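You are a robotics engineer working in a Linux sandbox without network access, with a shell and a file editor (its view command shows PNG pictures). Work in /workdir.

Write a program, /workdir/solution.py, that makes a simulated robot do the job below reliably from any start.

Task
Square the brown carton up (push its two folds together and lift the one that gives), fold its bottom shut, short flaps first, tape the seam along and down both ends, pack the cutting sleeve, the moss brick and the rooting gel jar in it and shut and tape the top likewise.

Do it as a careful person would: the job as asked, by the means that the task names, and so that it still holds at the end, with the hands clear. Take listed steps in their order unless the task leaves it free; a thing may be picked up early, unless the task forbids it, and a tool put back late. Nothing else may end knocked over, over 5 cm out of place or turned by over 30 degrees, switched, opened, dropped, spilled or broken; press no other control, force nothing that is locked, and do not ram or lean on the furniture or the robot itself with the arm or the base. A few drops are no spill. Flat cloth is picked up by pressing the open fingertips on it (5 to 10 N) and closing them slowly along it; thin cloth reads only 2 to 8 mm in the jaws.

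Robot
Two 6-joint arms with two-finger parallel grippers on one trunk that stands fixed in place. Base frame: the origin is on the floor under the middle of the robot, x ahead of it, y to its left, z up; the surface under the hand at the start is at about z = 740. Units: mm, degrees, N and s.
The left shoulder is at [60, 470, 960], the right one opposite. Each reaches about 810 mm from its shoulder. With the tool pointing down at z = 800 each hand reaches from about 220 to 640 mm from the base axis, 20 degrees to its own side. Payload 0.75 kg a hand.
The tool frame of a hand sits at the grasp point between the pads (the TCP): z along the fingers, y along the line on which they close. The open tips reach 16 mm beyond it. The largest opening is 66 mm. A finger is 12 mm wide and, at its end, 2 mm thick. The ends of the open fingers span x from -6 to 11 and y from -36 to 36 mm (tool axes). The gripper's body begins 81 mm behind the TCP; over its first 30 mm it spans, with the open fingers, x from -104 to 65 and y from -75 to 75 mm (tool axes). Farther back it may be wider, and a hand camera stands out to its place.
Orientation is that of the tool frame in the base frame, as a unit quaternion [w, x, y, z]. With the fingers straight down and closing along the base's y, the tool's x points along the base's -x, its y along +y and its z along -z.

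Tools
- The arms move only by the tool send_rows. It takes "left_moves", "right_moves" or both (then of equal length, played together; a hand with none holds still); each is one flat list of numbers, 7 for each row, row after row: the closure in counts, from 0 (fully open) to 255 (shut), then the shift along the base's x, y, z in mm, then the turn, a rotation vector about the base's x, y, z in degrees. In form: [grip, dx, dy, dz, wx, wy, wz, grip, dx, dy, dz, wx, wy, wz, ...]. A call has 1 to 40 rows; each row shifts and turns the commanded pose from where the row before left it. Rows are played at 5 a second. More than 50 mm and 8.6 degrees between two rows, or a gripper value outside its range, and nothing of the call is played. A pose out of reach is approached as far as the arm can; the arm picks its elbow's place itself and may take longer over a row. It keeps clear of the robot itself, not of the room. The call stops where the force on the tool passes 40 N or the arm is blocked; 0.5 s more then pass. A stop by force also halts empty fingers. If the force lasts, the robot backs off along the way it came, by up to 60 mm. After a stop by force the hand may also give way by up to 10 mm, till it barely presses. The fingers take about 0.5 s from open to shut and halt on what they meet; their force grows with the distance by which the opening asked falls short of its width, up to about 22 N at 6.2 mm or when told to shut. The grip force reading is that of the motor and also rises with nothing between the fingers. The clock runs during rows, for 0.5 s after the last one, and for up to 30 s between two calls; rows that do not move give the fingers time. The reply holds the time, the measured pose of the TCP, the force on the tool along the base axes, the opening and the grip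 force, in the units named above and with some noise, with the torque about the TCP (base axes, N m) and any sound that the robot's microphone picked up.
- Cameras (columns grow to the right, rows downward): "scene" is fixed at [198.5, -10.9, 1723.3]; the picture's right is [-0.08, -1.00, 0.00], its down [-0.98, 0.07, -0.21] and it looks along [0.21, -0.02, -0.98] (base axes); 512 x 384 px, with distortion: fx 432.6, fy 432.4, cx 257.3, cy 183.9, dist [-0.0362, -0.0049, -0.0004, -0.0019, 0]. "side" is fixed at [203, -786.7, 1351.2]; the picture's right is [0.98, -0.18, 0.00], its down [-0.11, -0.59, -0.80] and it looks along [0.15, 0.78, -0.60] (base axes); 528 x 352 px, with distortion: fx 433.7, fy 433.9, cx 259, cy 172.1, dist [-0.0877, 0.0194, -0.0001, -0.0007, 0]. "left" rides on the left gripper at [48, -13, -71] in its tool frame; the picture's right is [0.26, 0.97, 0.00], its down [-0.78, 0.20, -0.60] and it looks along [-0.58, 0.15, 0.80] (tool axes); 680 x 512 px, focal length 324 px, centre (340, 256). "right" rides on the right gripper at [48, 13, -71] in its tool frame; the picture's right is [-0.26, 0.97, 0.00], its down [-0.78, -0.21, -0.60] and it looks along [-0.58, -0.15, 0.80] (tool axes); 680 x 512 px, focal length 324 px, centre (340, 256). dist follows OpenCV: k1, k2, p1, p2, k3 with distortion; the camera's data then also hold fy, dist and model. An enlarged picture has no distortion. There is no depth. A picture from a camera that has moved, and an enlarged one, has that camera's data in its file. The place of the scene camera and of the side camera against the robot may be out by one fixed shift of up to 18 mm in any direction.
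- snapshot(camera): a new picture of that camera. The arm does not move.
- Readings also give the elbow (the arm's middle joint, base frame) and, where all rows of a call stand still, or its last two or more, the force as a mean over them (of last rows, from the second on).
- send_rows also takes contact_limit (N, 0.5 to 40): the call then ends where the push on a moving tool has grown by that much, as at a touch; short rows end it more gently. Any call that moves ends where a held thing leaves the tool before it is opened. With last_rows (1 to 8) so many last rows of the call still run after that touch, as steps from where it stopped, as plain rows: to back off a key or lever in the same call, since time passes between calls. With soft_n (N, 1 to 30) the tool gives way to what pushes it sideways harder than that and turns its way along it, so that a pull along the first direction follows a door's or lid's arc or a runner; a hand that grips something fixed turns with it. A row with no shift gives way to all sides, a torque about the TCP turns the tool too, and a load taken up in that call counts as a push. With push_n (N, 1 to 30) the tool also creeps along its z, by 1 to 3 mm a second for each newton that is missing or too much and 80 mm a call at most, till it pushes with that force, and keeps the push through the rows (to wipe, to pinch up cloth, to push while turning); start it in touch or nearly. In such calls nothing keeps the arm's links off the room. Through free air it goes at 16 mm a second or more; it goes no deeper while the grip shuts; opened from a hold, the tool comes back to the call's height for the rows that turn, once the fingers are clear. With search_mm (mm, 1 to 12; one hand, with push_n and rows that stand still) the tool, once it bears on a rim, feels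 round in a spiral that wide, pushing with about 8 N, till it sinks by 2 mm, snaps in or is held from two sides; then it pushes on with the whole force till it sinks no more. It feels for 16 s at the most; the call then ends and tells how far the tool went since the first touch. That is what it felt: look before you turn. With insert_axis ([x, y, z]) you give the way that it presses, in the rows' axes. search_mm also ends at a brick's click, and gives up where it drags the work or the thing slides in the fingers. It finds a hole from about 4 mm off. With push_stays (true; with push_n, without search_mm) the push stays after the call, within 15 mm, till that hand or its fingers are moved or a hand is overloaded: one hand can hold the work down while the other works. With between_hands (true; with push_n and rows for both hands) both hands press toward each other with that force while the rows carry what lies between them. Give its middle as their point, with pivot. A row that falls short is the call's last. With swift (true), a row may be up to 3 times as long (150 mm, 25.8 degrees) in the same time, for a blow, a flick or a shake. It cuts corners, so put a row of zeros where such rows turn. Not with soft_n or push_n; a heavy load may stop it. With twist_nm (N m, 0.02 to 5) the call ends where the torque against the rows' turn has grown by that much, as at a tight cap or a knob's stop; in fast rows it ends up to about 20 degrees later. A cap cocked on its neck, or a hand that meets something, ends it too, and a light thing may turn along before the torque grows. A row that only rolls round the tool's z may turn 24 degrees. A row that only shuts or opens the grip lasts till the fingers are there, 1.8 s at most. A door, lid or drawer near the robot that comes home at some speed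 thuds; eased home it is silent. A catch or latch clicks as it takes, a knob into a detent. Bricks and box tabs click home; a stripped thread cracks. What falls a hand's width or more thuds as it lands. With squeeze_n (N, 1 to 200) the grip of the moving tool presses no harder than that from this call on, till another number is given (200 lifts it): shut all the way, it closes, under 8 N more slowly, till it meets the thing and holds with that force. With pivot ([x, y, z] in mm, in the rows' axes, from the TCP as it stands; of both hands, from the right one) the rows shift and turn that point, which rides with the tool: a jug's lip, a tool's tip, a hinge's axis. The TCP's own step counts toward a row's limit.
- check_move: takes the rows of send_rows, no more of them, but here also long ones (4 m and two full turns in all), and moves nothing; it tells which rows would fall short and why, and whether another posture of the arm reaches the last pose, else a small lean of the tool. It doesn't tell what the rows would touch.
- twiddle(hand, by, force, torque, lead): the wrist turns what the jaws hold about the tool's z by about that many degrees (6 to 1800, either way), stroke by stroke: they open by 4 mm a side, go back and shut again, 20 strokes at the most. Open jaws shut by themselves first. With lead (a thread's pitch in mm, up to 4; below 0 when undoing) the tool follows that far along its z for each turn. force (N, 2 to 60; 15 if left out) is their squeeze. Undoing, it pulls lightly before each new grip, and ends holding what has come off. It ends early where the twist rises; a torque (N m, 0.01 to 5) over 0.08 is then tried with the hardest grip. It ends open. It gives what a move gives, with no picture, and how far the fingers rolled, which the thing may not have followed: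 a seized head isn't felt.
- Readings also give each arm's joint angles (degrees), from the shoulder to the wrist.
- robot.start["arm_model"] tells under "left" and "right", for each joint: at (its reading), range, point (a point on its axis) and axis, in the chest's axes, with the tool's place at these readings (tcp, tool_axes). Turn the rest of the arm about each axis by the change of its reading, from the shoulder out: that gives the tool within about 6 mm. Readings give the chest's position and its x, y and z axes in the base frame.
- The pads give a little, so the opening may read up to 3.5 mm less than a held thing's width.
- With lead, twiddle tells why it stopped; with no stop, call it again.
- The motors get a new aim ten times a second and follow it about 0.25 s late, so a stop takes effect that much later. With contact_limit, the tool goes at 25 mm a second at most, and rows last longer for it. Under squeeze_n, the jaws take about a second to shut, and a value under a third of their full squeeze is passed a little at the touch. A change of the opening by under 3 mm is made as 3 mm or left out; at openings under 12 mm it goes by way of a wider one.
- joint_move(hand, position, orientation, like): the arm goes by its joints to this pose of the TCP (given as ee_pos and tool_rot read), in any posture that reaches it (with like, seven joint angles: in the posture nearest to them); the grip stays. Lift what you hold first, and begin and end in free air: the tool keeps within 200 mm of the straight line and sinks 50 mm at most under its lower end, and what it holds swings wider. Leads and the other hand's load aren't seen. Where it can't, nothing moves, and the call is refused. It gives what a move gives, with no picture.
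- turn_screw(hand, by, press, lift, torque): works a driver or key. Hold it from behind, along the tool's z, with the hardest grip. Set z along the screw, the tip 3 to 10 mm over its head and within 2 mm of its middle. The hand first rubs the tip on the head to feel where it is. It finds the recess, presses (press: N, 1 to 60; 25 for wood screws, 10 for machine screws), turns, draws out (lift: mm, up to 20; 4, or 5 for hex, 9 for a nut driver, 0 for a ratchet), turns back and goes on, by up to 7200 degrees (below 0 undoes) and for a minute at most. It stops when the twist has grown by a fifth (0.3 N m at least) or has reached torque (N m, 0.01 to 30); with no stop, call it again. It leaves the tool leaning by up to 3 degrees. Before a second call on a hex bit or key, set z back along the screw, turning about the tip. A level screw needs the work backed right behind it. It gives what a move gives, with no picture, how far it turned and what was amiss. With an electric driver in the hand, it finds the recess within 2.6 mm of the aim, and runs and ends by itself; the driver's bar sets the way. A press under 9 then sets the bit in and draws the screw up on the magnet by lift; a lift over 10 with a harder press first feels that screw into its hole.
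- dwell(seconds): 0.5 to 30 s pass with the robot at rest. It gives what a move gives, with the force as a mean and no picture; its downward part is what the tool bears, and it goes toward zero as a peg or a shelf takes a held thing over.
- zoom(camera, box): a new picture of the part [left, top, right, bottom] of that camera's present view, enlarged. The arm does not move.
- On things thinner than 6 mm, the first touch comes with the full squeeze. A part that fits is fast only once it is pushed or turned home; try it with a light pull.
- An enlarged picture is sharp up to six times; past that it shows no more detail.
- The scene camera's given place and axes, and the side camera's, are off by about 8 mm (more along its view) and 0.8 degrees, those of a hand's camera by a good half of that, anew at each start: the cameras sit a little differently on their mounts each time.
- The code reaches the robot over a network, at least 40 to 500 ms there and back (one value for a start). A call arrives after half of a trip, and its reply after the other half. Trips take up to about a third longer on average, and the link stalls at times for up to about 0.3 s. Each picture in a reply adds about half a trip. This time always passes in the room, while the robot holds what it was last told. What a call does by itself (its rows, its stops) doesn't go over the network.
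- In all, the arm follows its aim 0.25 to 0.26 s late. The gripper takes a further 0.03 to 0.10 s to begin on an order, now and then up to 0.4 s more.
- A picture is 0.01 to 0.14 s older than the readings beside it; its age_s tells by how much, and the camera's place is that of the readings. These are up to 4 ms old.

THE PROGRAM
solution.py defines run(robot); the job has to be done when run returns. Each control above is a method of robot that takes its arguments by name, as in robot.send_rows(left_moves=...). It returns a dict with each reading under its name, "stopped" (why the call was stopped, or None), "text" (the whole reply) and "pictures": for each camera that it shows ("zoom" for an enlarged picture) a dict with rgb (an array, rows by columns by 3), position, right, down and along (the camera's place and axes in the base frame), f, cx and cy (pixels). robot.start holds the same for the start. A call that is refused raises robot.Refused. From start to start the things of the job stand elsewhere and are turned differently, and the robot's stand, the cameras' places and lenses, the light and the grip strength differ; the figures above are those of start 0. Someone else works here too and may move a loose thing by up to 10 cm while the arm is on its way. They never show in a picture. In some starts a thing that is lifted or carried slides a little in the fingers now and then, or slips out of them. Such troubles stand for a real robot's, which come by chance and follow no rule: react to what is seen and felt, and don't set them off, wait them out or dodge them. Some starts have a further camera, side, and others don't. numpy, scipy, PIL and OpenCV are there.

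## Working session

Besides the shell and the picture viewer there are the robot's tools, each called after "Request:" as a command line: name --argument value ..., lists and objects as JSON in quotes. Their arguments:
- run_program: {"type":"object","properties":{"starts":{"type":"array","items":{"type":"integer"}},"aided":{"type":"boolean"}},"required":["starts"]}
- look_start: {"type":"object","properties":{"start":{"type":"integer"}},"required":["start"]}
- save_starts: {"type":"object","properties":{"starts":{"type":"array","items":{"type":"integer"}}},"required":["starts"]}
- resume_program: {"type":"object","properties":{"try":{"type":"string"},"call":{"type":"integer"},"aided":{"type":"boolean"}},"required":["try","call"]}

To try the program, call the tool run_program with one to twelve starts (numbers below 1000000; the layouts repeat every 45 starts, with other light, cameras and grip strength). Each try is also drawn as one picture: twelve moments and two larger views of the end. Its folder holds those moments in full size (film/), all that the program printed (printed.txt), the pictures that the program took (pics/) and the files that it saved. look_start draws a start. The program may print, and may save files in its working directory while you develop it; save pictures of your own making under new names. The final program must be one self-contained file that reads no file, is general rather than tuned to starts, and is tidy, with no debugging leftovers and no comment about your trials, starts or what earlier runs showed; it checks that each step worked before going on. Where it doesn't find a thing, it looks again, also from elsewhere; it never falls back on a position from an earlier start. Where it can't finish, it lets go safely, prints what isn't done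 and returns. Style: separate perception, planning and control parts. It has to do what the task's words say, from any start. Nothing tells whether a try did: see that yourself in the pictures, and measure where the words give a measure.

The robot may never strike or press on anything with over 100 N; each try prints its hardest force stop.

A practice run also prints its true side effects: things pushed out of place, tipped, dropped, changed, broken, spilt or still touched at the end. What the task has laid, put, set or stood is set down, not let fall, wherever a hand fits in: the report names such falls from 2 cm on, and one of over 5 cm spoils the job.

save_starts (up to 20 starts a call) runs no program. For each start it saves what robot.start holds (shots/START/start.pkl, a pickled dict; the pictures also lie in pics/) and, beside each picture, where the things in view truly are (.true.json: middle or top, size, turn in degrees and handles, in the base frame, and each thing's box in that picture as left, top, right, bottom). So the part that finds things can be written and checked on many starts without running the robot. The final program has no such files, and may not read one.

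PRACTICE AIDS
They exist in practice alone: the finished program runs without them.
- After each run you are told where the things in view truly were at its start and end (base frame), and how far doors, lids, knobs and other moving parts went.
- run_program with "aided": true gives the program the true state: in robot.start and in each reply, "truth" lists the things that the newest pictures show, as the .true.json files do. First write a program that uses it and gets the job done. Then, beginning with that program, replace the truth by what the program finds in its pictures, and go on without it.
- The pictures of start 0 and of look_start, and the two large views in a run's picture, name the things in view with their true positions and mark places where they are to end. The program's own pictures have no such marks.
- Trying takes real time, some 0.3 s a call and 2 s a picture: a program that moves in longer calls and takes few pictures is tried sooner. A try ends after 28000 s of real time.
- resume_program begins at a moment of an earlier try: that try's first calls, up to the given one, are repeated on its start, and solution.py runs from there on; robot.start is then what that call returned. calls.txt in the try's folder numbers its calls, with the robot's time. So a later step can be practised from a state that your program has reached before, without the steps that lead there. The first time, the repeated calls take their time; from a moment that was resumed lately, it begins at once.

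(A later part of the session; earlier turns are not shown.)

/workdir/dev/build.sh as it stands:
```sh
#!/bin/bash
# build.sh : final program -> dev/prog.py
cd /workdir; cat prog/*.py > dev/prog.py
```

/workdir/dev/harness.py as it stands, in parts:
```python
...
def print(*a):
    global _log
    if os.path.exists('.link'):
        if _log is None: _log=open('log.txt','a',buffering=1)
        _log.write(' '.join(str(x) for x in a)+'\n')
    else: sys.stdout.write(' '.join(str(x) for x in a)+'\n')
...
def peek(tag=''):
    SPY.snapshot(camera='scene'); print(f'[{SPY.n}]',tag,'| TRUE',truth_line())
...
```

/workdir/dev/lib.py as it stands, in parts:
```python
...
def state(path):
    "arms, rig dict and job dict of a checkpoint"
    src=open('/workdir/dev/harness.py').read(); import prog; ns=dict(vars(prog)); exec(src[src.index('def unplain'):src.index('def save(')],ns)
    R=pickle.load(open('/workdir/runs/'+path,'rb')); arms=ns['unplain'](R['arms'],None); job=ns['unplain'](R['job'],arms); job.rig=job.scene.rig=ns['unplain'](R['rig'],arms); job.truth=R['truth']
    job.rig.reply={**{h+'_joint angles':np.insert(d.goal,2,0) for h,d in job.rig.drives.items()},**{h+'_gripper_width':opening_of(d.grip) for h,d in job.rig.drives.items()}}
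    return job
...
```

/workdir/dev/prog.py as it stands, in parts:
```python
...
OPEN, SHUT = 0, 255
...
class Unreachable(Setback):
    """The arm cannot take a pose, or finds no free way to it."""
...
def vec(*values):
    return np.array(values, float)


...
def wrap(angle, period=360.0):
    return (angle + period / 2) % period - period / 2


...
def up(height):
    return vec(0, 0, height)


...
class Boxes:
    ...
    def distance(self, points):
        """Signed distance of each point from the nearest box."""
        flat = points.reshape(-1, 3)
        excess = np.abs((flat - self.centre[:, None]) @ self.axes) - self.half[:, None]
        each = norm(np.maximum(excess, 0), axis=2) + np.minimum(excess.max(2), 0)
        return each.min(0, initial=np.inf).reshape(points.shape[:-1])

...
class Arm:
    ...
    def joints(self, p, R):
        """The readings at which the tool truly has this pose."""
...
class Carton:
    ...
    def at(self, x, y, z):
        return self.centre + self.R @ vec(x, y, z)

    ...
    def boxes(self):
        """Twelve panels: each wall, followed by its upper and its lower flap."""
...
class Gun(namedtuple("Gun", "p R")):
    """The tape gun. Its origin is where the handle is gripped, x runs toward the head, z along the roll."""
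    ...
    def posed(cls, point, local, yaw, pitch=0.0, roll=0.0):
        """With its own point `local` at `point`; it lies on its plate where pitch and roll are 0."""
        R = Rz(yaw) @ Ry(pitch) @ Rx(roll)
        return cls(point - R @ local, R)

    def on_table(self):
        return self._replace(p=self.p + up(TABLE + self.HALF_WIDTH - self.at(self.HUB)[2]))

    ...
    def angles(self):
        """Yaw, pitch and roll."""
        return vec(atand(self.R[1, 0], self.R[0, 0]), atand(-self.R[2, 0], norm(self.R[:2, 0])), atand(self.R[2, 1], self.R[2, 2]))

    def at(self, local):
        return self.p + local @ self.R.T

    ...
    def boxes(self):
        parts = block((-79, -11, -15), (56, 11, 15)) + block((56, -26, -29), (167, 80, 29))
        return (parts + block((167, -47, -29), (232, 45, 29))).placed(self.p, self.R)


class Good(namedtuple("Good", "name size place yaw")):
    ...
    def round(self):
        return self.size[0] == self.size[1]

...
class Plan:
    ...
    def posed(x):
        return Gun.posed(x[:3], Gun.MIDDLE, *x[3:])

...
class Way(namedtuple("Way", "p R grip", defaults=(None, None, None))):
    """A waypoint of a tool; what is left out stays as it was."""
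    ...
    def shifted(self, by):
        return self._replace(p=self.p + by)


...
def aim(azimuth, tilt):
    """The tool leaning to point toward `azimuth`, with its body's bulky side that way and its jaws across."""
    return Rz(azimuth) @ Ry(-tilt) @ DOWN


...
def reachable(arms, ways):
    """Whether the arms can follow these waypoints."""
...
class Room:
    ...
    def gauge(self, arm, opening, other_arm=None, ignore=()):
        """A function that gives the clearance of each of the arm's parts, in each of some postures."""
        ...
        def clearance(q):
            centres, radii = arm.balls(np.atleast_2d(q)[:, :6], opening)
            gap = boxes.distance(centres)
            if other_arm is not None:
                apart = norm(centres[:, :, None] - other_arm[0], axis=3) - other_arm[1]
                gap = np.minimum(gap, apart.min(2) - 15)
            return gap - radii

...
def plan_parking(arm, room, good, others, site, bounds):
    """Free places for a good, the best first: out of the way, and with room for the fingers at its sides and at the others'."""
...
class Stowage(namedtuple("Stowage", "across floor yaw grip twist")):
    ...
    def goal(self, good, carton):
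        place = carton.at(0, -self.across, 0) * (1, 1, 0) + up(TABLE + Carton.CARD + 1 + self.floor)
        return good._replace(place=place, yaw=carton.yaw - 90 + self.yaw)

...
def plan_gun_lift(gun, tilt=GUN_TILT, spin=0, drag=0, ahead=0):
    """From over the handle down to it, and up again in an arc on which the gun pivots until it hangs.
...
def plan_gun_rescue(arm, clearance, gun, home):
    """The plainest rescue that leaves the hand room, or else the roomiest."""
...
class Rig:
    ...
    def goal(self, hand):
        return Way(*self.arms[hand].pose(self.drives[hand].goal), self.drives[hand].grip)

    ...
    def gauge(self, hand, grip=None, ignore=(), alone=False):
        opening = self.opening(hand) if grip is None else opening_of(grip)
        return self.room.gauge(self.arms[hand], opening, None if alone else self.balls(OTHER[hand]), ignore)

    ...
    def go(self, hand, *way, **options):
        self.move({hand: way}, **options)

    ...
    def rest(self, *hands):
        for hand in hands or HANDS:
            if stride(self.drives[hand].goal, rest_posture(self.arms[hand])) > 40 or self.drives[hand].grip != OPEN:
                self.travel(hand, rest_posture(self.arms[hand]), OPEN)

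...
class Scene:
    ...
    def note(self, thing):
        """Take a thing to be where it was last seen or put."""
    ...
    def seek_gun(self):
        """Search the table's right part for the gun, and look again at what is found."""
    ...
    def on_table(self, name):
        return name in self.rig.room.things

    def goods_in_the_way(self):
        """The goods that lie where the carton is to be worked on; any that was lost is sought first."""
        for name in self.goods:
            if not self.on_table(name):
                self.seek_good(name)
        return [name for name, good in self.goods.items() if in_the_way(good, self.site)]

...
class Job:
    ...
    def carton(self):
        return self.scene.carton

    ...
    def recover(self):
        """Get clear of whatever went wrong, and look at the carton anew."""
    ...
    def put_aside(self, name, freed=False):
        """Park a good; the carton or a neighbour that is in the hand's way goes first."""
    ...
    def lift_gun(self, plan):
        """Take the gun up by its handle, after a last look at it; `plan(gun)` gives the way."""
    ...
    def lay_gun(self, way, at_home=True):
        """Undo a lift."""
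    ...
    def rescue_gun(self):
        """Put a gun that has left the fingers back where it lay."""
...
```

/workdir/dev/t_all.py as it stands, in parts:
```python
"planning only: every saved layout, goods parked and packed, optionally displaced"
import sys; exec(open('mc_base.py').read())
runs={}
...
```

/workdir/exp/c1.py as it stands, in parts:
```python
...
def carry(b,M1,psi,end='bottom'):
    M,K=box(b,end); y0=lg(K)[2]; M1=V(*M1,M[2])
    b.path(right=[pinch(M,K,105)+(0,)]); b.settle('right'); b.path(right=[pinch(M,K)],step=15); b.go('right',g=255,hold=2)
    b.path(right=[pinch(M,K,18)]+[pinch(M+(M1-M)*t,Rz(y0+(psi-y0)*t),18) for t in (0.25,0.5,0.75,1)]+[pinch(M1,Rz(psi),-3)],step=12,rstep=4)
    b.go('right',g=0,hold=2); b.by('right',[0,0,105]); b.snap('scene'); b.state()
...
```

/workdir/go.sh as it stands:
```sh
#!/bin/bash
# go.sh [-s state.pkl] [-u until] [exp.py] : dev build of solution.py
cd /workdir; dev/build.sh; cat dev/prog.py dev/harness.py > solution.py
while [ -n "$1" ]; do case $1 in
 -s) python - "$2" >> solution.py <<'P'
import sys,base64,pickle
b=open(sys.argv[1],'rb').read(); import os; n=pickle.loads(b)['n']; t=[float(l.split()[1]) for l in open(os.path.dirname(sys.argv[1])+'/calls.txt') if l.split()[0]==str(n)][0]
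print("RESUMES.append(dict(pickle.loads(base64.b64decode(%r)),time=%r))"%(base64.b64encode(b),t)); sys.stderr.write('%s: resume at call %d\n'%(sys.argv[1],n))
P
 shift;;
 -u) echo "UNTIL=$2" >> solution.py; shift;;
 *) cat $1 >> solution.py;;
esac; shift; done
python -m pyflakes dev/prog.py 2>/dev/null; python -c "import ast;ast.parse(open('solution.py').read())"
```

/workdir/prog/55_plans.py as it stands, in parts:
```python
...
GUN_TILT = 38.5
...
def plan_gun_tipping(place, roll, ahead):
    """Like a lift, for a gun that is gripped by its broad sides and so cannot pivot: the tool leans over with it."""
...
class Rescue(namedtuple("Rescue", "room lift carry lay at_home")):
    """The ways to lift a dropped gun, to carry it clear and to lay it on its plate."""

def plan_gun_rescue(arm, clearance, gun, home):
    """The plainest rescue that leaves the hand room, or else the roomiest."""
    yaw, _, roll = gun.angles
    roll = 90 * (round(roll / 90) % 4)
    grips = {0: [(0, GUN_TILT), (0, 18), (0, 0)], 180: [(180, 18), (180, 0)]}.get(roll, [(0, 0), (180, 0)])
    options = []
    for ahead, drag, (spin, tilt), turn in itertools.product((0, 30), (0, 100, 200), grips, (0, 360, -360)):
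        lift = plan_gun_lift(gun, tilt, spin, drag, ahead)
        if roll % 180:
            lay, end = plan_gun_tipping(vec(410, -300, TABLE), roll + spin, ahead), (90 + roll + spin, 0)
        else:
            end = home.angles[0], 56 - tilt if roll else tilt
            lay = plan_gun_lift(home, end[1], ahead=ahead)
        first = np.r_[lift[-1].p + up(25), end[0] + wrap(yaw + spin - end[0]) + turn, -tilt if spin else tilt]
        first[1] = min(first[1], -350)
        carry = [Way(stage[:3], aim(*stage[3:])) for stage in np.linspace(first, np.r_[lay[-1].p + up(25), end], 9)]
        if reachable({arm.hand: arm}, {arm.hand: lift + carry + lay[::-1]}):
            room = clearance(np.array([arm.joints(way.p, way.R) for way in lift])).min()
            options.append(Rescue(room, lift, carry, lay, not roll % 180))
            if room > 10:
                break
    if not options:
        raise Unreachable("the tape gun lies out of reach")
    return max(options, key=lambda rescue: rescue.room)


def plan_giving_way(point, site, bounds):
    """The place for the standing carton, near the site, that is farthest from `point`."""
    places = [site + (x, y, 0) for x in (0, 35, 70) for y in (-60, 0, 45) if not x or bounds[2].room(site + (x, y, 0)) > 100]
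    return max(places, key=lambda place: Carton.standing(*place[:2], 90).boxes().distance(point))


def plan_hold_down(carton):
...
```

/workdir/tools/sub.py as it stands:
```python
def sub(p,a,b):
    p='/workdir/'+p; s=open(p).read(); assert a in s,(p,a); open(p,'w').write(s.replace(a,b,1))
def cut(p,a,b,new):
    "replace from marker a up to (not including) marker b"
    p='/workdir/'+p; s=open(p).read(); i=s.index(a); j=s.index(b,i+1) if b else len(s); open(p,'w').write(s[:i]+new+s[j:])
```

Request:
resume_program --try "113_start37" --call 366 --aided true

```text
start 37: the program ran to its end; ended at 944 s after 40 calls; force stops 0; side effects: none; picture: runs/115_start37/film.png
truly, at the start (base frame, mm): brown carton middle [448.0, -76.0, 742.0], turned -110.0 degrees; cutting sleeve middle [565.0, 170.0, 759.0], turned -111.0 degrees; brown carton inside top [406.0, -61.0, 818.0], turned -110.0 degrees; moss brick middle [447.0, 158.0, 756.0], turned -66.0 degrees; rooting gel jar middle [362.0, 184.0, 760.0], turned -83.0 degrees; brown carton left bottom flap middle [380.0, -15.0, 748.0], turned to 0.0 degrees (shut 90.0, open 0.0); brown carton front bottom flap middle [365.0, -46.0, 742.0], turned to 0.0 degrees (shut 90.0, open 0.0); brown carton left wall middle [460.0, -43.0, 748.0], turned to 2.0 degrees (shut 90.0, open 0.0); brown carton back bottom flap middle [314.0, -187.0, 751.0], turned to 0.0 degrees (shut 90.0, open 0.0); brown carton right bottom flap middle [305.0, -222.0, 744.0], turned to -0.0 degrees (shut 90.0, open 0.0); brown carton back wall middle [397.0, -217.0, 751.0], turned to 178.0 degrees (shut 90.0, open 0.0); brown carton left top flap middle [540.0, -72.0, 748.0], turned to 0.0 degrees (shut 90.0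, open 0.0); brown carton right wall middle [385.0, -251.0, 744.0], turned to 2.0 degrees (shut 90.0, open 0.0); carton leaflet middle [737.0, 118.0, 873.0], turned -89.0 degrees; brown carton front top flap middle [532.0, -107.0, 742.0], turned to 0.0 degrees (shut 90.0, open 0.0); brown carton back top flap middle [481.0, -248.0, 751.0], turned to 0.0 degrees (shut 90.0, open 0.0)
truly, at the end (base frame, mm): brown carton middle [316.0, -52.0, 866.0], turned -90.0 degrees; cutting sleeve middle [566.0, 248.0, 759.0], turned 0.0 degrees; brown carton inside top [393.0, -51.0, 911.0], turned -90.0 degrees; moss brick middle [432.0, 272.0, 756.0], turned -180.0 degrees; rooting gel jar middle [353.0, 249.0, 760.0], turned -84.0 degrees; brown carton left bottom flap middle [392.0, 21.0, 907.0], turned to 99.1 degrees (shut 90.0, open 0.0); brown carton front bottom flap middle [355.0, -51.0, 917.0], turned to 90.7 degrees (shut 90.0, open 0.0); brown carton right bottom flap middle [395.0, -127.0, 909.0], turned to 96.7 degrees (shut 90.0, open 0.0); brown carton back bottom flap middle [432.0, -54.0, 917.0], turned to 90.6 degrees (shut 90.0, open 0.0); brown carton left wall middle [392.0, 59.0, 866.0], turned to 88.7 degrees (shut 90.0, open 0.0); brown carton right wall middle [394.0, -165.0, 866.0], turned to 88.7 degrees (shut 90.0, open 0.0); brown carton back wall middle [470.0, -54.0, 866.0], turned to 91.3 degrees (shut 90.0, open 0.0); brown carton left top flap middle [392.0, 59.0, 782.0], turned to 0.0 degrees (shut 90.0, open 0.0); brown carton right top flap middle [394.0, -165.0, 782.0], turned to -0.0 degrees (shut 90.0, open 0.0); brown carton front top flap middle [317.0, -52.0, 778.0], turned to 0.2 degrees (shut 90.0, open 0.0); brown carton back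 top flap middle [469.0, -54.0, 778.0], turned to 1.3 degrees (shut 90.0, open 0.0)
truly, parts that move: brown carton left bottom flap turns from 90 (shut) to 0 (open) degrees: 0 at the start, 0 to 99.1 on the way, 99.1 at the end; brown carton front bottom flap turns from 90 (shut) to 0 (open) degrees: 0 at the start, 0 to 90.7 on the way, 90.7 at the end; brown carton left wall turns from 90 (shut) to 0 (open) degrees: 2 at the start, 2 to 88.7 on the way, 88.7 at the end; brown carton back bottom flap turns from 90 (shut) to 0 (open) degrees: 0 at the start, 0 to 90.6 on the way, 90.6 at the end; brown carton right bottom flap turns from 90 (shut) to 0 (open) degrees: -0 at the start, -0 to 96.7 on the way, 96.7 at the end; brown carton back wall turns from 90 (shut) to 0 (open) degrees: 178 at the start, 91.3 to 178 on the way, 91.3 at the end; brown carton left top flap turns from 90 (shut) to 0 (open) degrees: 0 at the start, 0 to 0 on the way, 0 at the end; brown carton right wall turns from 90 (shut) to 0 (open) degrees: 2 at the start, 2 to 88.7 on the way, 88.7 at the end
```

```bash
cd /workdir; cut -c1-220 runs/115_start37/log.txt
```

```text
[367] OFF left q [  9. -18. 108.  -0.  88.  10.] goal [  9. -16. 101.  -0.  94.  11.]
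[371] OFF right q [-35.   2.  87.  21.  97.  -1.] goal [-26.   2.  76.  10. 107.   6.]
[377] gun [ 335.2 -494.5  769. ] [75. -0.  0.] 0.76 err [1.  3.8 0. ]
[377] gun [ 335.4 -492.1  766.1] [75.5 -4.1  2.2] 0.79 err [0.5 6.  3.6]
[383] gun [ 334.7 -494.6  769. ] [75.5 -0.   0. ] 0.84 err [-0.2  3.7  0. ]
[383] gun [ 335.  -494.5  766.6] [75.5  0.6  2.2] 0.86 err [ 0.2  3.8 -2.6]
[383] > lift_gun
[385] gun [ 334.7 -494.6  769. ] [75.5 -0.   0. ] 0.96 err [-0.2  3.7  0. ]
[405] EST 0 [390.6 -52.4 866.7  90.3  88.8] [90.9 98.2 91.9 96.8] 0.69
[406] rescued | TRUE babof=91 batf=1 carton[316, -52, 866] y-90 t90 sleeve[566, 248, 759] y0 t0 fbof=91 lbof=99 brick[432, 272, 756] y-180 t0 rbof=97 jar[353, 249, 760] y-84 t0
```

```bash
cd /workdir; cat > exp/plate_up.py <<'E'
def experiment(job):
    rig,scene=job.rig,job.scene
    for x,y,yaw in ((607,-367,138),(375,-409,11),(420,-520,80),(330,-330,-60)):
        fake=Gun.posed(vec(x,y,762),vec(0,0,0),yaw,-3.5,180)
        r=plan_gun_rescue(rig.arms["right"], rig.gauge("right", OPEN, ["gun", "table"], alone=True), fake, job.gun_home)
        rig.rest('left'); job.lift_gun(lambda g:plan_gun_lift(g,38))
        rig.go('right',*r.carry[::-1],step=20,turn=5); peek('carried')
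        way=r.lift; slide=[w.shifted(up(0)) for w in way]
        job.lay_gun(slide,False); rig.rest('right'); peek('laid')
        job.rescue_gun(); scene.seek_gun(); print('home',job.gun_home.p,job.gun_home.angles)
E
./go.sh -s runs/113_start37/st_c313.pkl exp/plate_up.py
```

```text
runs/113_start37/st_c313.pkl: resume at call 313
```

Request:
resume_program --try "113_start37" --call 313 --aided true

```text
start 37: the program ran to its end; ended at 896 s after 68 calls; force stops 0; side effects: none; picture: runs/116_start37/film.png
truly, at the start (base frame, mm): brown carton middle [448.0, -76.0, 742.0], turned -110.0 degrees; cutting sleeve middle [565.0, 170.0, 759.0], turned -111.0 degrees; brown carton inside top [406.0, -61.0, 818.0], turned -110.0 degrees; moss brick middle [447.0, 158.0, 756.0], turned -66.0 degrees; rooting gel jar middle [362.0, 184.0, 760.0], turned -83.0 degrees; brown carton left bottom flap middle [380.0, -15.0, 748.0], turned to 0.0 degrees (shut 90.0, open 0.0); brown carton front bottom flap middle [365.0, -46.0, 742.0], turned to 0.0 degrees (shut 90.0, open 0.0); brown carton left wall middle [460.0, -43.0, 748.0], turned to 2.0 degrees (shut 90.0, open 0.0); brown carton back bottom flap middle [314.0, -187.0, 751.0], turned to 0.0 degrees (shut 90.0, open 0.0); brown carton right bottom flap middle [305.0, -222.0, 744.0], turned to -0.0 degrees (shut 90.0, open 0.0); brown carton back wall middle [397.0, -217.0, 751.0], turned to 178.0 degrees (shut 90.0, open 0.0); brown carton left top flap middle [540.0, -72.0, 748.0], turned to 0.0 degrees (shut 90.0, open 0.0); brown carton right wall middle [385.0, -251.0, 744.0], turned to 2.0 degrees (shut 90.0, open 0.0); carton leaflet middle [737.0, 118.0, 873.0],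 turned -89.0 degrees; brown carton front top flap middle [532.0, -107.0, 742.0], turned to 0.0 degrees (shut 90.0, open 0.0); brown carton back top flap middle [481.0, -248.0, 751.0], turned to 0.0 degrees (shut 90.0, open 0.0)
truly, at the end (base frame, mm): brown carton middle [309.0, -23.0, 866.0], turned -82.0 degrees; cutting sleeve middle [566.0, 248.0, 759.0], turned 0.0 degrees; moss brick middle [432.0, 272.0, 756.0], turned -180.0 degrees; rooting gel jar middle [353.0, 249.0, 760.0], turned -84.0 degrees; brown carton front bottom flap middle [339.0, -19.0, 940.0], turned to 53.4 degrees (shut 90.0, open 0.0); brown carton left bottom flap middle [374.0, 59.0, 909.0], turned to 96.6 degrees (shut 90.0, open 0.0); brown carton back bottom flap middle [431.0, -9.0, 940.0], turned to 53.4 degrees (shut 90.0, open 0.0); brown carton left wall middle [370.0, 97.0, 866.0], turned to 88.8 degrees (shut 90.0, open 0.0); brown carton right bottom flap middle [396.0, -87.0, 909.0], turned to 96.7 degrees (shut 90.0, open 0.0); red tape gun middle [458.0, -520.0, 769.0], turned -22.0 degrees; brown carton back wall middle [462.0, -5.0, 866.0], turned to 91.2 degrees (shut 90.0, open 0.0); brown carton right wall middle [401.0, -125.0, 866.0], turned to 88.8 degrees (shut 90.0, open 0.0); brown carton left top flap middle [370.0, 97.0, 782.0], turned to 0.0 degrees (shut 90.0, open 0.0); brown carton front top flap middle [309.0, -23.0, 778.0], turned to 0.5 degrees (shut 90.0, open 0.0); brown carton back top flap middle [461.0, -5.0, 778.0], turned to 0.6 degrees (shut 90.0, open 0.0); brown carton right top flap middle [401.0, -125.0, 782.0], turned to -0.0 degrees (shut 90.0, open 0.0)
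truly, parts that move: brown carton left bottom flap turns from 90 (shut) to 0 (open) degrees: 0 at the start, 0 to 96.6 on the way, 96.6 at the end; brown carton front bottom flap turns from 90 (shut) to 0 (open) degrees: 0 at the start, 0 to 53.5 on the way, 53.4 at the end; brown carton left wall turns from 90 (shut) to 0 (open) degrees: 2 at the start, 2 to 88.8 on the way, 88.8 at the end; brown carton back bottom flap turns from 90 (shut) to 0 (open) degrees: 0 at the start, 0 to 53.4 on the way, 53.4 at the end; brown carton right bottom flap turns from 90 (shut) to 0 (open) degrees: -0 at the start, -0 to 96.7 on the way, 96.7 at the end; brown carton back wall turns from 90 (shut) to 0 (open) degrees: 178 at the start, 91.2 to 178 on the way, 91.2 at the end; brown carton left top flap turns from 90 (shut) to 0 (open) degrees: 0 at the start, 0 to 0 on the way, 0 at the end; brown carton right wall turns from 90 (shut) to 0 (open) degrees: 2 at the start, 2 to 88.8 on the way, 88.8 at the end
```

```bash
cd /workdir; cut -c1-220 runs/116_start37/log.txt | sed -E 's/TRUE.*(gun\[[^]]*\] y\S+ t\S+).*/\1/'
```

```text
[314] > lift_gun
[318] gun [ 369.8 -505.8  769. ] [-21.8  -0.    0. ] 0.96 err [ 2.  -1.3  0. ]
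[332] carried | gun[456, -306, 936] y139 t117
[338] laid | gun[538, -279, 767] y139 t176
[342] gun [ 580.3 -341.6  762. ] [137.9  -3.5 180. ] 0.85 err [-3.8  5.1 -0. ]
[342] gun [ 574.6 -344.6  770. ] [141.2 -12.  180. ] 0.78 err [-12.1  -1.8  19.9]
[348] gun [ 583.1 -343.4  762. ] [139.1  -3.5 180. ] 0.77 err [-2.4  2.3 -0. ]
[348] gun [ 583.1 -341.7  759. ] [139.7  -5.1 180. ] 0.79 err [-2.9  3.4 -0.8]
[348] > lift_gun
[353] gun [ 584.1 -345.9  762. ] [139.1  -3.5 180. ] 0.93 err [-1.4 -0.2 -0. ]
[370] EST 0 [382.4 -13.5 866.6  98.   88.9] [53.7 98.2 53.3 96.8] 0.75
[374] gun [ 376.9 -507.5  769. ] [-21.5  -0.    0. ] 0.91 err [ 3.2 -0.6  0. ]
[380] gun [ 375.5 -507.1  769. ] [-21.8  -0.    0. ] 0.9 err [ 1.7 -0.6  0. ]
home [ 371.2 -505.2  769. ] [-21.5  -0.    0. ]
## FAILED
Traceback (most recent call last):
  File "solution.py", line 2717, in run
    if 'experiment' in globals() and R: return experiment(job)
  File "solution.py", line 2734, in experiment
    r=plan_gun_rescue(rig.arms["right"], rig.gauge("right", OPEN, ["gun", "table"], alone=True), fake, job.gun_home)
  File "solution.py", line 1718, in plan_gun_rescue
    raise Unreachable("the tape gun lies out of reach")
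<run_path>.Unreachable: the tape gun lies out of reach
[381] error | gun[458, -520, 769] y-22 t0
```

```bash
cd /workdir; cat dev/t_res.py; PYTHONPATH=tools python - <<'E'
from sub import *
f='prog/55_plans.py'
cut(f,'def plan_gun_rescue(','def plan_giving_way','''def plan_gun_rescue(arm, clearance, gun, home):
    """The plainest rescue that leaves the hand room, or else the roomiest.

    A gun that cannot go home in one grip is laid on its plate, clear of everything, to be gripped anew.
    """
    yaw, _, roll = gun.angles
    roll = 90 * (round(roll / 90) % 4)
    spins, tilts = ((0, 180), (0,)) if roll % 180 else ((roll, 180 - roll), (GUN_TILT, 18, 0))
    clear = Gun.posed(vec(410, -525, 0), vec(0, 0, 0), 90).on_table()
    options = []
    for spin, ahead, drag, tilt, turn in itertools.product(spins, (0, 30), (0, 100, 200), tilts, (0, 360, -360)):
        lift = plan_gun_lift(gun, tilt, spin, drag, ahead)
        if roll % 180:
            lay, end = plan_gun_tipping(clear.at(vec(225, 0, -Gun.HALF_WIDTH)), roll + spin, ahead), (90 + roll + spin, 0)
        else:
            lean = 56 - tilt if roll else tilt
            lay = plan_gun_lift(home if spin == roll else clear, lean, spin - roll, ahead=ahead)
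            end = (home.angles[0], lean) if spin == roll else (-90, -lean)
        first = np.r_[lift[-1].p + up(25), end[0] + wrap(yaw + spin - end[0]) + turn, -tilt if spin else tilt]
        first[1] = min(first[1], -350)
        carry = [Way(stage[:3], aim(*stage[3:])) for stage in np.linspace(first, np.r_[lay[-1].p + up(25), end], 9)]
        if reachable({arm.hand: arm}, {arm.hand: lift + carry + lay[::-1]}):
            room = clearance(np.array([arm.joints(way.p, way.R) for way in lift])).min()
            options.append(Rescue(room, lift, carry, lay, spin == roll))
            if room > 10:
                break
    if not options:
        raise Unreachable("the tape gun lies out of reach")
    return max(options, key=lambda rescue: rescue.room)


''')
E
dev/build.sh; cd dev; cat > t_res2.py <<'E'
from lib import *
job=state('113_start37/st_c313.pkl'); rig=job.rig; arm=rig.arms['right']; cl=rig.gauge("right", OPEN, ["gun", "table"], alone=True)
for roll,pitch in [((0,0),(180,-3.5)),((90,-8),(270,-8))][int(sys.argv[1])]:
    print('roll',roll)
    for x,y in ((250,-350),(250,-500),(330,-300),(330,-420),(330,-560),(420,-280),(420,-420),(420,-560),(520,-300),(520,-450),(610,-370),(610,-520)):
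        s=''
        for yaw in range(-180,180,15):
            g=Gun.posed(vec(x,y,760 if roll else 769),vec(0,0,0),yaw,pitch,roll)
            if job.carton.boxes().distance(g.at(np.array([(t,0,0) for t in range(-80,230,20)]))).min()<25 or g.at(vec(150,0,0))[0]<215: s+=' '; continue
            try: r=plan_gun_rescue(arm,cl,g,job.gun_home); s+='!' if r.room<-3 else 'H' if r.at_home else 'o'
            except Unreachable: s+='X'
        print(x,y,s,flush=True)
E
(timeout 560 python t_res2.py 0 > /tmp/a1.txt & timeout 560 python t_res2.py 1 > /tmp/a2.txt; wait); paste /tmp/a1.txt /tmp/a2.txt
```

```text
from lib import *
import collections
job=state('099_start21/st_03.pkl'); rig=job.rig; arm=rig.arms['right']

homes=[state(f'099_start{s}/st_03.pkl').scene.gun for s in (21,4,13,39,41,7,8)]
for h in homes: print(h.p,h.angles)
del rig.room.things['carton']
rng=np.random.default_rng(0)
for name,pitch,roll,z in (('flat',0,0,769),('flip',0,180,769),('edge+',-8,90,758),('edge-',12,-90,800),('lean',48,-88,897),('lean0',40,0,880)):
    ok=collections.Counter(); n=collections.Counter()
    for k in range(60):
        yaw=rng.uniform(-180,180); p=vec(rng.uniform(300,480),rng.uniform(-720,-200),z); g=Gun.posed(p,vec(0,0,0),yaw,pitch,roll); b=int(round(yaw/45))%8*45
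        n[b]+=1
        try: plan_gun_rescue(arm,rig.gauge('right',OPEN,['gun','table'],alone=True),g,homes[k%7]); ok[b]+=1
        except Unreachable: pass
    print(name,{b:f'{ok[b]}/{n[b]}' for b in sorted(n)})
roll 0	roll 90
250 -350       !HHHHHHHHH  !     	250 -350       !oooooooXo  !     
250 -500       !HHHHHHHHHHH!     	250 -500       !ooooXoooooo!     
330 -300    HHHHHHHHHHHH     HH  	330 -300    oooooooooooX     oo  
330 -420    HHHHHHHHHHHHHHHHHHH  	330 -420    ooooooooooXoooooooo  
330 -560    HHHHHHHHHHHHHHHHHHH  	330 -560    ooooooooXoooooooooo  
420 -280 HHoHHHHHHHHHHHHH      HH	420 -280 oooooooooooooXXo      oo
420 -420 HHHHHHHHHHHHHHHHHHHHHHHH	420 -420 ooooooooooooXXoooooooooo
420 -560 HHHHHHHHHHHHHHHHHHHHHHHo	420 -560 oooooooooooXoooooooooooo
520 -300 HoHHHHHHHHHHHHHHHHH   HH	520 -300 oooooooooooooXooooo   oo
520 -450 oHHHHHHHHHHHHHHHHHHHHHHH	520 -450 ooooooooooooXooooooooooo
610 -370 HoHHHH!XHoooo!oooH!oHHHH	610 -370 ooooooXXXXXXXXXXXXXXoooo
610 -520 oHHHHH!HHooo!oooo!!HHHHH	610 -520 oooooXXXXXXXXXXXXXXooooo
roll 180	roll 270
250 -350       !!HHHHHHoH  !     	250 -350       !ooooooooo  !     
250 -500       !!HHHoHHHHH!X     	250 -500       !ooooooooooo!     
330 -300    HHHHHHHHHHHo     HH  	330 -300    oooooooooooo     oo  
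330 -420    HHHHHHHHHHoHHHHHHHH  	330 -420    ooooooooooooooooooo  
330 -560    HHHHHHHHoHHHHHHHHHH  	330 -560    ooooooooooooooooooo  
420 -280 HHHHHHHHHHHHHHoH      HH	420 -280 ooXooooooooooooo      oo
420 -420 HHHHHHHHHHHHooHHHHHHHHHH	420 -420 oooooooooooooooooooooooo
420 -560 HHHHHHHHHHHoHHHHHHHHHHHH	420 -560 oooooooooooooooooooooooX
520 -300 HHHHHHHHHHHHHoHHHHH   HH	520 -300 oXooooooooooooooooo   oo
520 -450 HHHHHHHHHHHHoHHHHHHHHHHH	520 -450 Xooooooooooooooooooooooo
610 -370 HHHHHH!XoHHHH!HHHo!HHHHH	610 -370 oXooooXXXXXXXXXXXXXXoooo
610 -520 HHHHHo!ooHHH!HHHo!!HHHHH	610 -520 XooooXXXXXXXXXXXXXXooooo
```

```bash
cd /workdir; cat > exp/plate_up.py <<'E'
def experiment(job):
    rig,scene=job.rig,job.scene
    clear = Gun.posed(vec(410, -525, 0), vec(0, 0, 0), 90).on_table()
    for x,y,yaw in ((385,-409,9),(420,-520,80),(350,-360,-60)):
        fake=Gun.posed(vec(x,y,762),vec(0,0,0),yaw,-3.5,180)
        r=plan_gun_rescue(rig.arms["right"], rig.gauge("right", OPEN, ["gun", "table"], alone=True), fake, job.gun_home)
        rig.rest('left'); print('case',x,y,yaw,r.at_home)
        if not r.at_home:
            job.lift_gun(plan_gun_lift); w=plan_gun_lift(clear); a=rig.goal('right'); y0=job.gun_home.angles[0]
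            rig.go('right',*[Way(a.p+s*(w[-1].p-a.p)+up(20),aim(y0+s*(90-y0),GUN_TILT)) for s in np.linspace(0,1,7)],step=20,turn=5)
            job.lay_gun(w,False); scene.note(clear)
            job.lift_gun(lambda g:plan_gun_lift(g,17.5,180))
        else: job.lift_gun(lambda g:plan_gun_lift(g,17.5))
        rig.go('right',*r.carry[::-1],step=20,turn=5); peek('carried')
        job.lay_gun(r.lift,False); rig.rest('right'); peek('laid')
        job.rescue_gun(); scene.seek_gun(); print('home',job.gun_home.p,job.gun_home.angles)
E
./go.sh -s runs/113_start37/st_c313.pkl exp/plate_up.py
```

```text
runs/113_start37/st_c313.pkl: resume at call 313
```

Request:
resume_program --try "113_start37" --call 313 --aided true

```text
start 37: the program ran to its end; ended at 782 s after 21 calls; force stops 0; side effects: none; picture: runs/117_start37/film.png
truly, at the start (base frame, mm): brown carton middle [448.0, -76.0, 742.0], turned -110.0 degrees; cutting sleeve middle [565.0, 170.0, 759.0], turned -111.0 degrees; brown carton inside top [406.0, -61.0, 818.0], turned -110.0 degrees; moss brick middle [447.0, 158.0, 756.0], turned -66.0 degrees; rooting gel jar middle [362.0, 184.0, 760.0], turned -83.0 degrees; brown carton left bottom flap middle [380.0, -15.0, 748.0], turned to 0.0 degrees (shut 90.0, open 0.0); brown carton front bottom flap middle [365.0, -46.0, 742.0], turned to 0.0 degrees (shut 90.0, open 0.0); brown carton left wall middle [460.0, -43.0, 748.0], turned to 2.0 degrees (shut 90.0, open 0.0); brown carton back bottom flap middle [314.0, -187.0, 751.0], turned to 0.0 degrees (shut 90.0, open 0.0); brown carton right bottom flap middle [305.0, -222.0, 744.0], turned to -0.0 degrees (shut 90.0, open 0.0); brown carton back wall middle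 [397.0, -217.0, 751.0], turned to 178.0 degrees (shut 90.0, open 0.0); brown carton left top flap middle [540.0, -72.0, 748.0], turned to 0.0 degrees (shut 90.0, open 0.0); brown carton right wall middle [385.0, -251.0, 744.0], turned to 2.0 degrees (shut 90.0, open 0.0); carton leaflet middle [737.0, 118.0, 873.0], turned -89.0 degrees; brown carton front top flap middle [532.0, -107.0, 742.0], turned to 0.0 degrees (shut 90.0, open 0.0); brown carton back top flap middle [481.0, -248.0, 751.0], turned to 0.0 degrees (shut 90.0, open 0.0)
truly, at the end (base frame, mm): brown carton middle [315.0, -53.0, 866.0], turned -89.0 degrees; cutting sleeve middle [566.0, 248.0, 759.0], turned 0.0 degrees; moss brick middle [432.0, 272.0, 756.0], turned -180.0 degrees; rooting gel jar middle [353.0, 249.0, 760.0], turned -84.0 degrees; brown carton right wall middle [393.0, -165.0, 866.0], turned to 88.7 degrees (shut 90.0, open 0.0); red tape gun middle [394.0, -501.0, 789.0], turned 126.0 degrees; brown carton right bottom flap middle [393.0, -127.0, 909.0], turned to 96.7 degrees (shut 90.0, open 0.0); brown carton right top flap middle [393.0, -165.0, 782.0], turned to -0.0 degrees (shut 90.0, open 0.0); brown carton back bottom flap middle [438.0, -54.0, 940.0], turned to 53.4 degrees (shut 90.0, open 0.0); brown carton front bottom flap middle [345.0, -52.0, 940.0], turned to 53.5 degrees (shut 90.0, open 0.0); brown carton back wall middle [468.0, -53.0, 866.0], turned to 91.3 degrees (shut 90.0, open 0.0); brown carton back top flap middle [468.0, -53.0, 778.0], turned to 0.6 degrees (shut 90.0, open 0.0); brown carton front top flap middle [315.0, -53.0, 778.0], turned to 0.5 degrees (shut 90.0, open 0.0); brown carton left bottom flap middle [389.0, 21.0, 909.0],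 turned to 96.6 degrees (shut 90.0, open 0.0); brown carton left wall middle [390.0, 59.0, 866.0], turned to 88.7 degrees (shut 90.0, open 0.0)
truly, parts that move: brown carton left bottom flap turns from 90 (shut) to 0 (open) degrees: 0 at the start, 0 to 96.6 on the way, 96.6 at the end; brown carton front bottom flap turns from 90 (shut) to 0 (open) degrees: 0 at the start, 0 to 53.5 on the way, 53.5 at the end; brown carton left wall turns from 90 (shut) to 0 (open) degrees: 2 at the start, 2 to 88.7 on the way, 88.7 at the end; brown carton back bottom flap turns from 90 (shut) to 0 (open) degrees: 0 at the start, 0 to 53.4 on the way, 53.4 at the end; brown carton right bottom flap turns from 90 (shut) to 0 (open) degrees: -0 at the start, -0 to 96.7 on the way, 96.7 at the end; brown carton back wall turns from 90 (shut) to 0 (open) degrees: 178 at the start, 91.3 to 178 on the way, 91.3 at the end; brown carton left top flap turns from 90 (shut) to 0 (open) degrees: 0 at the start, 0 to 0 on the way, 0 at the end; brown carton right wall turns from 90 (shut) to 0 (open) degrees: 2 at the start, 2 to 88.7 on the way, 88.7 at the end
```

```bash
cd /workdir; cut -c1-220 runs/117_start37/log.txt | sed -E 's/TRUE.*(gun\[[^]]*\] y\S+ t\S+).*/\1/' | grep -v "> lift"
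```

```text
case 385 -409 9 False
[318] gun [ 369.2 -505.2  769. ] [-21.5  -0.    0. ] 0.96 err [ 1.5 -0.3  0. ]
[333] STOPPED stopped in row 5 (right hand): the held thing left the tool; the commanded pose is now the measured one
## FAILED
riment' in globals() and R: return experiment(job)
  File "solution.py", line 2745, in experiment
    job.lay_gun(w,False); scene.note(clear)
  File "solution.py", line 2478, in lay_gun
    rig.go("right", *way[:1:-1], step=12)
  File "solution.py", line 1901, in go
    self.move({hand: way}, **options)
  File "solution.py", line 1898, in move
    self.play(joint_tracks(self.arms, {hand: self.goal(hand) for hand in ways}, ways, step, turn), **options)
  File "solution.py", line 2654, in g
    r=f(*a,**k)
  File "solution.py", line 1892, in play
    raise Stopped(reason)
<run_path>.Stopped: stopped in row 5 (right hand): the held thing left the tool; the commanded pose is now the measured one
[334] error | gun[394, -501, 789] y126 t90
```

```bash
cd /workdir; python - <<'E'
s=open('exp/plate_up.py').read()
s=s.replace('def experiment(job):','def experiment(job):\n    for case in ((385,-409,9),(385,-409,9),(420,-520,80),(350,-360,-60)):\n        try: one(job,case)\n        except Setback as e: print("SETBACK",e); job.recover(); peek("lost"); job.rescue_gun()\ndef one(job,case):').replace('for x,y,yaw in ((385,-409,9),(420,-520,80),(350,-360,-60)):','for x,y,yaw in [case]:')
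open('exp/plate_up.py','w').write(s)
E
./go.sh -s runs/113_start37/st_c313.pkl exp/plate_up.py
```

```text
runs/113_start37/st_c313.pkl: resume at call 313
```

Request:
resume_program --try "113_start37" --call 313 --aided true

```text
start 37: the program ran to its end; ended at 1652 s after 379 calls; force stops 0; side effects: none; picture: runs/118_start37/film.png
truly, at the start (base frame, mm): brown carton middle [448.0, -76.0, 742.0], turned -110.0 degrees; cutting sleeve middle [565.0, 170.0, 759.0], turned -111.0 degrees; brown carton inside top [406.0, -61.0, 818.0], turned -110.0 degrees; moss brick middle [447.0, 158.0, 756.0], turned -66.0 degrees; rooting gel jar middle [362.0, 184.0, 760.0], turned -83.0 degrees; brown carton left bottom flap middle [380.0, -15.0, 748.0], turned to 0.0 degrees (shut 90.0, open 0.0); brown carton front bottom flap middle [365.0, -46.0, 742.0], turned to 0.0 degrees (shut 90.0, open 0.0); brown carton left wall middle [460.0, -43.0, 748.0], turned to 2.0 degrees (shut 90.0, open 0.0); brown carton back bottom flap middle [314.0, -187.0, 751.0], turned to 0.0 degrees (shut 90.0, open 0.0); brown carton right bottom flap middle [305.0, -222.0, 744.0], turned to -0.0 degrees (shut 90.0, open 0.0); brown carton back wall middle [397.0, -217.0, 751.0], turned to 178.0 degrees (shut 90.0, open 0.0); brown carton left top flap middle [540.0, -72.0, 748.0], turned to 0.0 degrees (shut 90.0, open 0.0); brown carton right wall middle [385.0, -251.0, 744.0], turned to 2.0 degrees (shut 90.0, open 0.0); carton leaflet middle [737.0, 118.0, 873.0], turned -89.0 degrees; brown carton front top flap middle [532.0, -107.0, 742.0], turned to 0.0 degrees (shut 90.0, open 0.0); brown carton back top flap middle [481.0, -248.0, 751.0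], turned to 0.0 degrees (shut 90.0, open 0.0)
truly, at the end (base frame, mm): brown carton middle [315.0, -53.0, 866.0], turned -89.0 degrees; cutting sleeve middle [566.0, 248.0, 759.0], turned 0.0 degrees; moss brick middle [432.0, 272.0, 756.0], turned -180.0 degrees; rooting gel jar middle [353.0, 249.0, 760.0], turned -84.0 degrees; brown carton front bottom flap middle [345.0, -52.0, 940.0], turned to 53.5 degrees (shut 90.0, open 0.0); brown carton left bottom flap middle [389.0, 21.0, 909.0], turned to 96.6 degrees (shut 90.0, open 0.0); brown carton back bottom flap middle [438.0, -54.0, 940.0], turned to 53.4 degrees (shut 90.0, open 0.0); brown carton left wall middle [390.0, 59.0, 866.0], turned to 88.7 degrees (shut 90.0, open 0.0); red tape gun middle [454.0, -521.0, 769.0], turned -22.0 degrees; brown carton right bottom flap middle [393.0, -127.0, 909.0], turned to 96.7 degrees (shut 90.0, open 0.0); brown carton back wall middle [468.0, -53.0, 866.0], turned to 91.3 degrees (shut 90.0, open 0.0); brown carton left top flap middle [390.0, 59.0, 782.0], turned to 0.0 degrees (shut 90.0, open 0.0); brown carton right wall middle [393.0, -165.0, 866.0], turned to 88.7 degrees (shut 90.0, open 0.0); brown carton front top flap middle [315.0, -53.0, 778.0], turned to 0.5 degrees (shut 90.0, open 0.0); brown carton back top flap middle [468.0, -53.0, 778.0], turned to 0.6 degrees (shut 90.0, open 0.0)
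truly, parts that move: brown carton left bottom flap turns from 90 (shut) to 0 (open) degrees: 0 at the start, 0 to 96.6 on the way, 96.6 at the end; brown carton front bottom flap turns from 90 (shut) to 0 (open) degrees: 0 at the start, 0 to 53.5 on the way, 53.5 at the end; brown carton left wall turns from 90 (shut) to 0 (open) degrees: 2 at the start, 2 to 88.7 on the way, 88.7 at the end; brown carton back bottom flap turns from 90 (shut) to 0 (open) degrees: 0 at the start, 0 to 53.4 on the way, 53.4 at the end; brown carton right bottom flap turns from 90 (shut) to 0 (open) degrees: -0 at the start, -0 to 96.7 on the way, 96.7 at the end; brown carton back wall turns from 90 (shut) to 0 (open) degrees: 178 at the start, 91.3 to 178 on the way, 91.3 at the end; brown carton left top flap turns from 90 (shut) to 0 (open) degrees: 0 at the start, 0 to 0 on the way, 0 at the end; brown carton right wall turns from 90 (shut) to 0 (open) degrees: 2 at the start, 2 to 88.7 on the way, 88.7 at the end
```

```bash
cd /workdir; cut -c1-160 runs/118_start37/log.txt | sed -E 's/TRUE.*(gun\[[^]]*\] y\S+ t\S+).*/\1/' | grep -v "> lift" | awk '{k=$1} k!=p{print} {p=k}'
```

```text
case 385 -409 9 False
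[319] gun [ 371.2 -506.2  769. ] [-21.5  -0.    0. ] 0.96 err [ 3.5 -1.3  0. ]
[339] gun [ 413.6 -527.1  769. ] [89.7 -0.   0. ] 0.97 err [-1.8  4.4  0. ]
[351] carried | gun[603, -394, 963] y10 t1
[357] laid | gun[464, -414, 767] y10 t176
[361] gun [ 380.4 -410.8  762. ] [ 10.4  -3.5 180. ] 0.85 err [ 1.5  0.3 -0. ]
[367] gun [ 382.4 -409.9  762. ] [ 10.1  -3.5 180. ] 0.79 err [ 3.5  0.8 -0. ]
[372] gun [ 382.4 -410.1  762. ] [  9.2  -3.5 180. ] 0.89 err [ 3.5 -0.7 -0. ]
[392] EST 0 [388.9 -52.2 865.3  90.9  88.7] [53.7 98.2 53.3 96.8] 0.78
[397] gun [ 417.2 -516.1  769. ] [89.5 -0.   0. ] 0.89 err [-0.9  4.5  0. ]
[403] gun [ 417.4 -517.4  769. ] [89. -0.  0.] 0.86 err [-0.   3.3  0. ]
[407] gun [ 416.6 -516.7  769. ] [89.9 -0.   0. ] 0.96 err [-2.   3.7  0. ]
[427] EST 0 [388.4 -52.3 865.9  91.   88.5] [53.7 98.1 52.9 96.8] 0.8
[431] gun [ 379.3 -508.3  769. ] [-21.5  -0.    0. ] 0.91 err [ 3.6 -1.3  0. ]
[437] gun [ 378.8 -507.9  769. ] [-21.5  -0.    0. ] 0.89 err [ 3.1 -1.   0. ]
home [ 371.2 -505.2  769. ] [-21.5  -0.    0. ]
case 385 -409 9 False
[443] gun [ 377.2 -508.4  769. ] [-21.2  -0.    0. ] 0.96 err [ 1.6 -1.   0. ]
[460] gun [ 409.5 -516.   769. ] [90. -0.  0.] 0.99 err [-3.3  7.4  0. ]
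[472] carried | gun[602, -392, 969] y10 t1
[478] laid | gun[460, -409, 767] y9 t175
[482] gun [ 375.8 -401.5  762. ] [  9.2  -3.5 180. ] 0.85 err [ 1.9  0.9 -0. ]
[488] gun [ 375.9 -398.   762. ] [  8.6  -3.5 180. ] 0.74 err [ 3.9 -0.5 -0. ]
[491] gun [ 371.5 -393.9  762. ] [  7.1  -3.5 180. ] 0.9 err [ 1.4 -2.5 -0. ]
[513] EST 0 [388.  -51.5 865.3  90.9  88.7] [53.7 98.1 52.7 96.8] 0.81
[518] gun [ 413.9 -512.8  769. ] [89.9 -0.   0. ] 0.88 err [-0.7  3.7  0. ]
[524] gun [ 413.2 -513.6  769. ] [89.6 -0.   0. ] 0.85 err [-1.1  2.9  0. ]
[529] gun [ 413.7 -513.6  769. ] [89.6 -0.   0. ] 0.96 err [-0.6  2.9  0. ]
[551] EST 0 [389.  -52.7 865.1  90.8  88.9] [53.6 98.1 53.5 96.8] 0.79
[555] gun [ 381.3 -508.2  769. ] [-21.5  -0.    0. ] 0.9 err [ 3.6 -0.2  0. ]
[561] gun [ 380.1 -507.9  769. ] [-21.5  -0.    0. ] 0.89 err [2.4 0.1 0. ]
home [ 371.2 -505.2  769. ] [-21.5  -0.    0. ]
case 420 -520 80 True
[564] gun [ 380.1 -508.9  769. ] [-21.5  -0.    0. ] 0.96 err [ 2.4 -0.9  0. ]
[573] carried | TRUE babof=53 batf=1 carton[315, -53, 866] y-89 t90 sleeve[566, 248, 759] y0 t0 fbof=54 ftf=0 lbof=97 brick[432, 272, 756] y-180 t0 gun[476, -31
[579] laid | gun[453, -438, 767] y80 t176
[583] gun [ 417.3 -514.1  762. ] [ 79.1  -3.5 180. ] 0.68 err [ 1.3  1.3 -0. ]
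[589] gun [ 415.2 -512.8  762. ] [ 78.9  -3.5 180. ] 0.63 err [ 4.5  3.5 -0. ]
[593] gun [ 405.9 -515.5  762. ] [ 78.3  -3.5 180. ] 0.93 err [ 0.  -0.5 -0. ]
[612] EST 0 [388.6 -52.1 866.   90.9  88.6] [53.7 98.1 53.  96.8] 0.79
[616] gun [ 374.6 -505.6  769. ] [-21.8  -0.    0. ] 0.91 err [ 2.8 -0.1  0. ]
[622] gun [ 373.6 -505.6  769. ] [-21.8  -0.    0. ] 0.89 err [ 1.8 -0.1  0. ]
home [ 371.2 -505.2  769. ] [-21.5  -0.    0. ]
case 350 -360 -60 True
[628] gun [ 373.1 -506.6  769. ] [-21.8  -0.    0. ] 0.96 err [ 1.3 -1.1  0. ]
[640] carried | gun[445, -550, 963] y-61 t117
[646] laid | gun[388, -436, 767] y-60 t175
[650] gun [ 364.8 -355.9  762. ] [-60.3  -3.5 180. ] 0.78 err [ 3.5 -0.1 -0. ]
[656] gun [ 365.1 -355.9  762. ] [-60.3  -3.5 180. ] 0.75 err [ 0.9 -4.1 -0. ]
[660] gun [ 371.9 -347.   762. ] [-61.2  -3.5 180. ] 0.92 err [ 3.4  0.4 -0. ]
[682] EST 0 [388.6 -53.  866.   90.9  88.6] [53.7 98.1 53.2 96.8] 0.81
[686] gun [ 372.5 -508.2  769. ] [-23.  -0.   0.] 0.9 err [ 2.4 -2.3  0. ]
[692] gun [ 372.3 -507.6  769. ] [-22.7  -0.    0. ] 0.88 err [ 2.3 -1.3  0. ]
home [ 371.2 -505.2  769. ] [-21.5  -0.    0. ]
```

```bash
cd /workdir; ls runs | tail -4; dev/build.sh; cd dev; cat > t_38.py <<'E'
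import sys; sys.argv=['x','0','1']; exec(open('mc_base.py').read())
job=state('113_start38/st_00.pkl'); scene=job.scene; rig=job.rig; arm=rig.arms['left']; S.update(w=40,name=None)
g=scene.goods['moss brick']; scene.note(g._replace(place=vec(362,70,740),yaw=85))
for k in range(4):
    n=scene.goods_in_the_way()
    if not n: break
    name=n[0]; others=[g for g in scene.goods.values() if g.name!=name]
    spots=plan_parking(arm,rig.room,scene.goods[name],others,scene.site,scene.bounds)
    print(name,[(*s.place[:2].astype(int).tolist(),s.yaw) for s in spots])
    try: job.put_aside(name)
    except Setback as e: print(e)
    print(LOG,[(g.place[:2].round(),round(g.yaw)) for g in scene.goods.values()])
E
python t_38.py
```

```text
115_start37
116_start37
117_start37
118_start37
cutting sleeve [(475, 250, 0), (430, 250, 0), (515, 260, -90), (405, 260, 0), (485, 260, -90), (380, 250, 0), (455, 230, 0), (455, 260, -90), (480, 220, 0), (355, 260, 0)]
['aside sleeve'] [(array([475., 250.]), 0), (array([362.,  70.]), 85), (array([304., 110.]), 0)]
moss brick [(345, 250, 0), (320, 260, 0), (295, 250, 0), (270, 260, 0), (345, 280, 0), (345, 250, -90), (245, 250, 0), (325, 230, 0), (320, 260, -90), (300, 280, 0)]
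there is no way to put the moss brick aside
['aside sleeve', 'aside brick', 'aside jar', 'aside brick'] [(array([475., 250.]), 0), (array([362.,  70.]), 85), (array([350., 250.]), 30)]
moss brick [(260, 250, 0), (240, 270, 0), (240, 230, 0), (260, 290, 0), (265, 220, 0), (240, 310, 0), (270, 320, 0), (275, 320, -90)]
there is no way to put the moss brick aside
['aside sleeve', 'aside brick', 'aside jar', 'aside brick', 'aside brick'] [(array([475., 250.]), 0), (array([362.,  70.]), 85), (array([350., 250.]), 30)]
moss brick [(260, 250, 0), (240, 270, 0), (240, 230, 0), (260, 290, 0), (265, 220, 0), (240, 310, 0), (270, 320, 0), (275, 320, -90)]
there is no way to put the moss brick aside
['aside sleeve', 'aside brick', 'aside jar', 'aside brick', 'aside brick', 'aside brick'] [(array([475., 250.]), 0), (array([362.,  70.]), 85), (array([350., 250.]), 30)]
```

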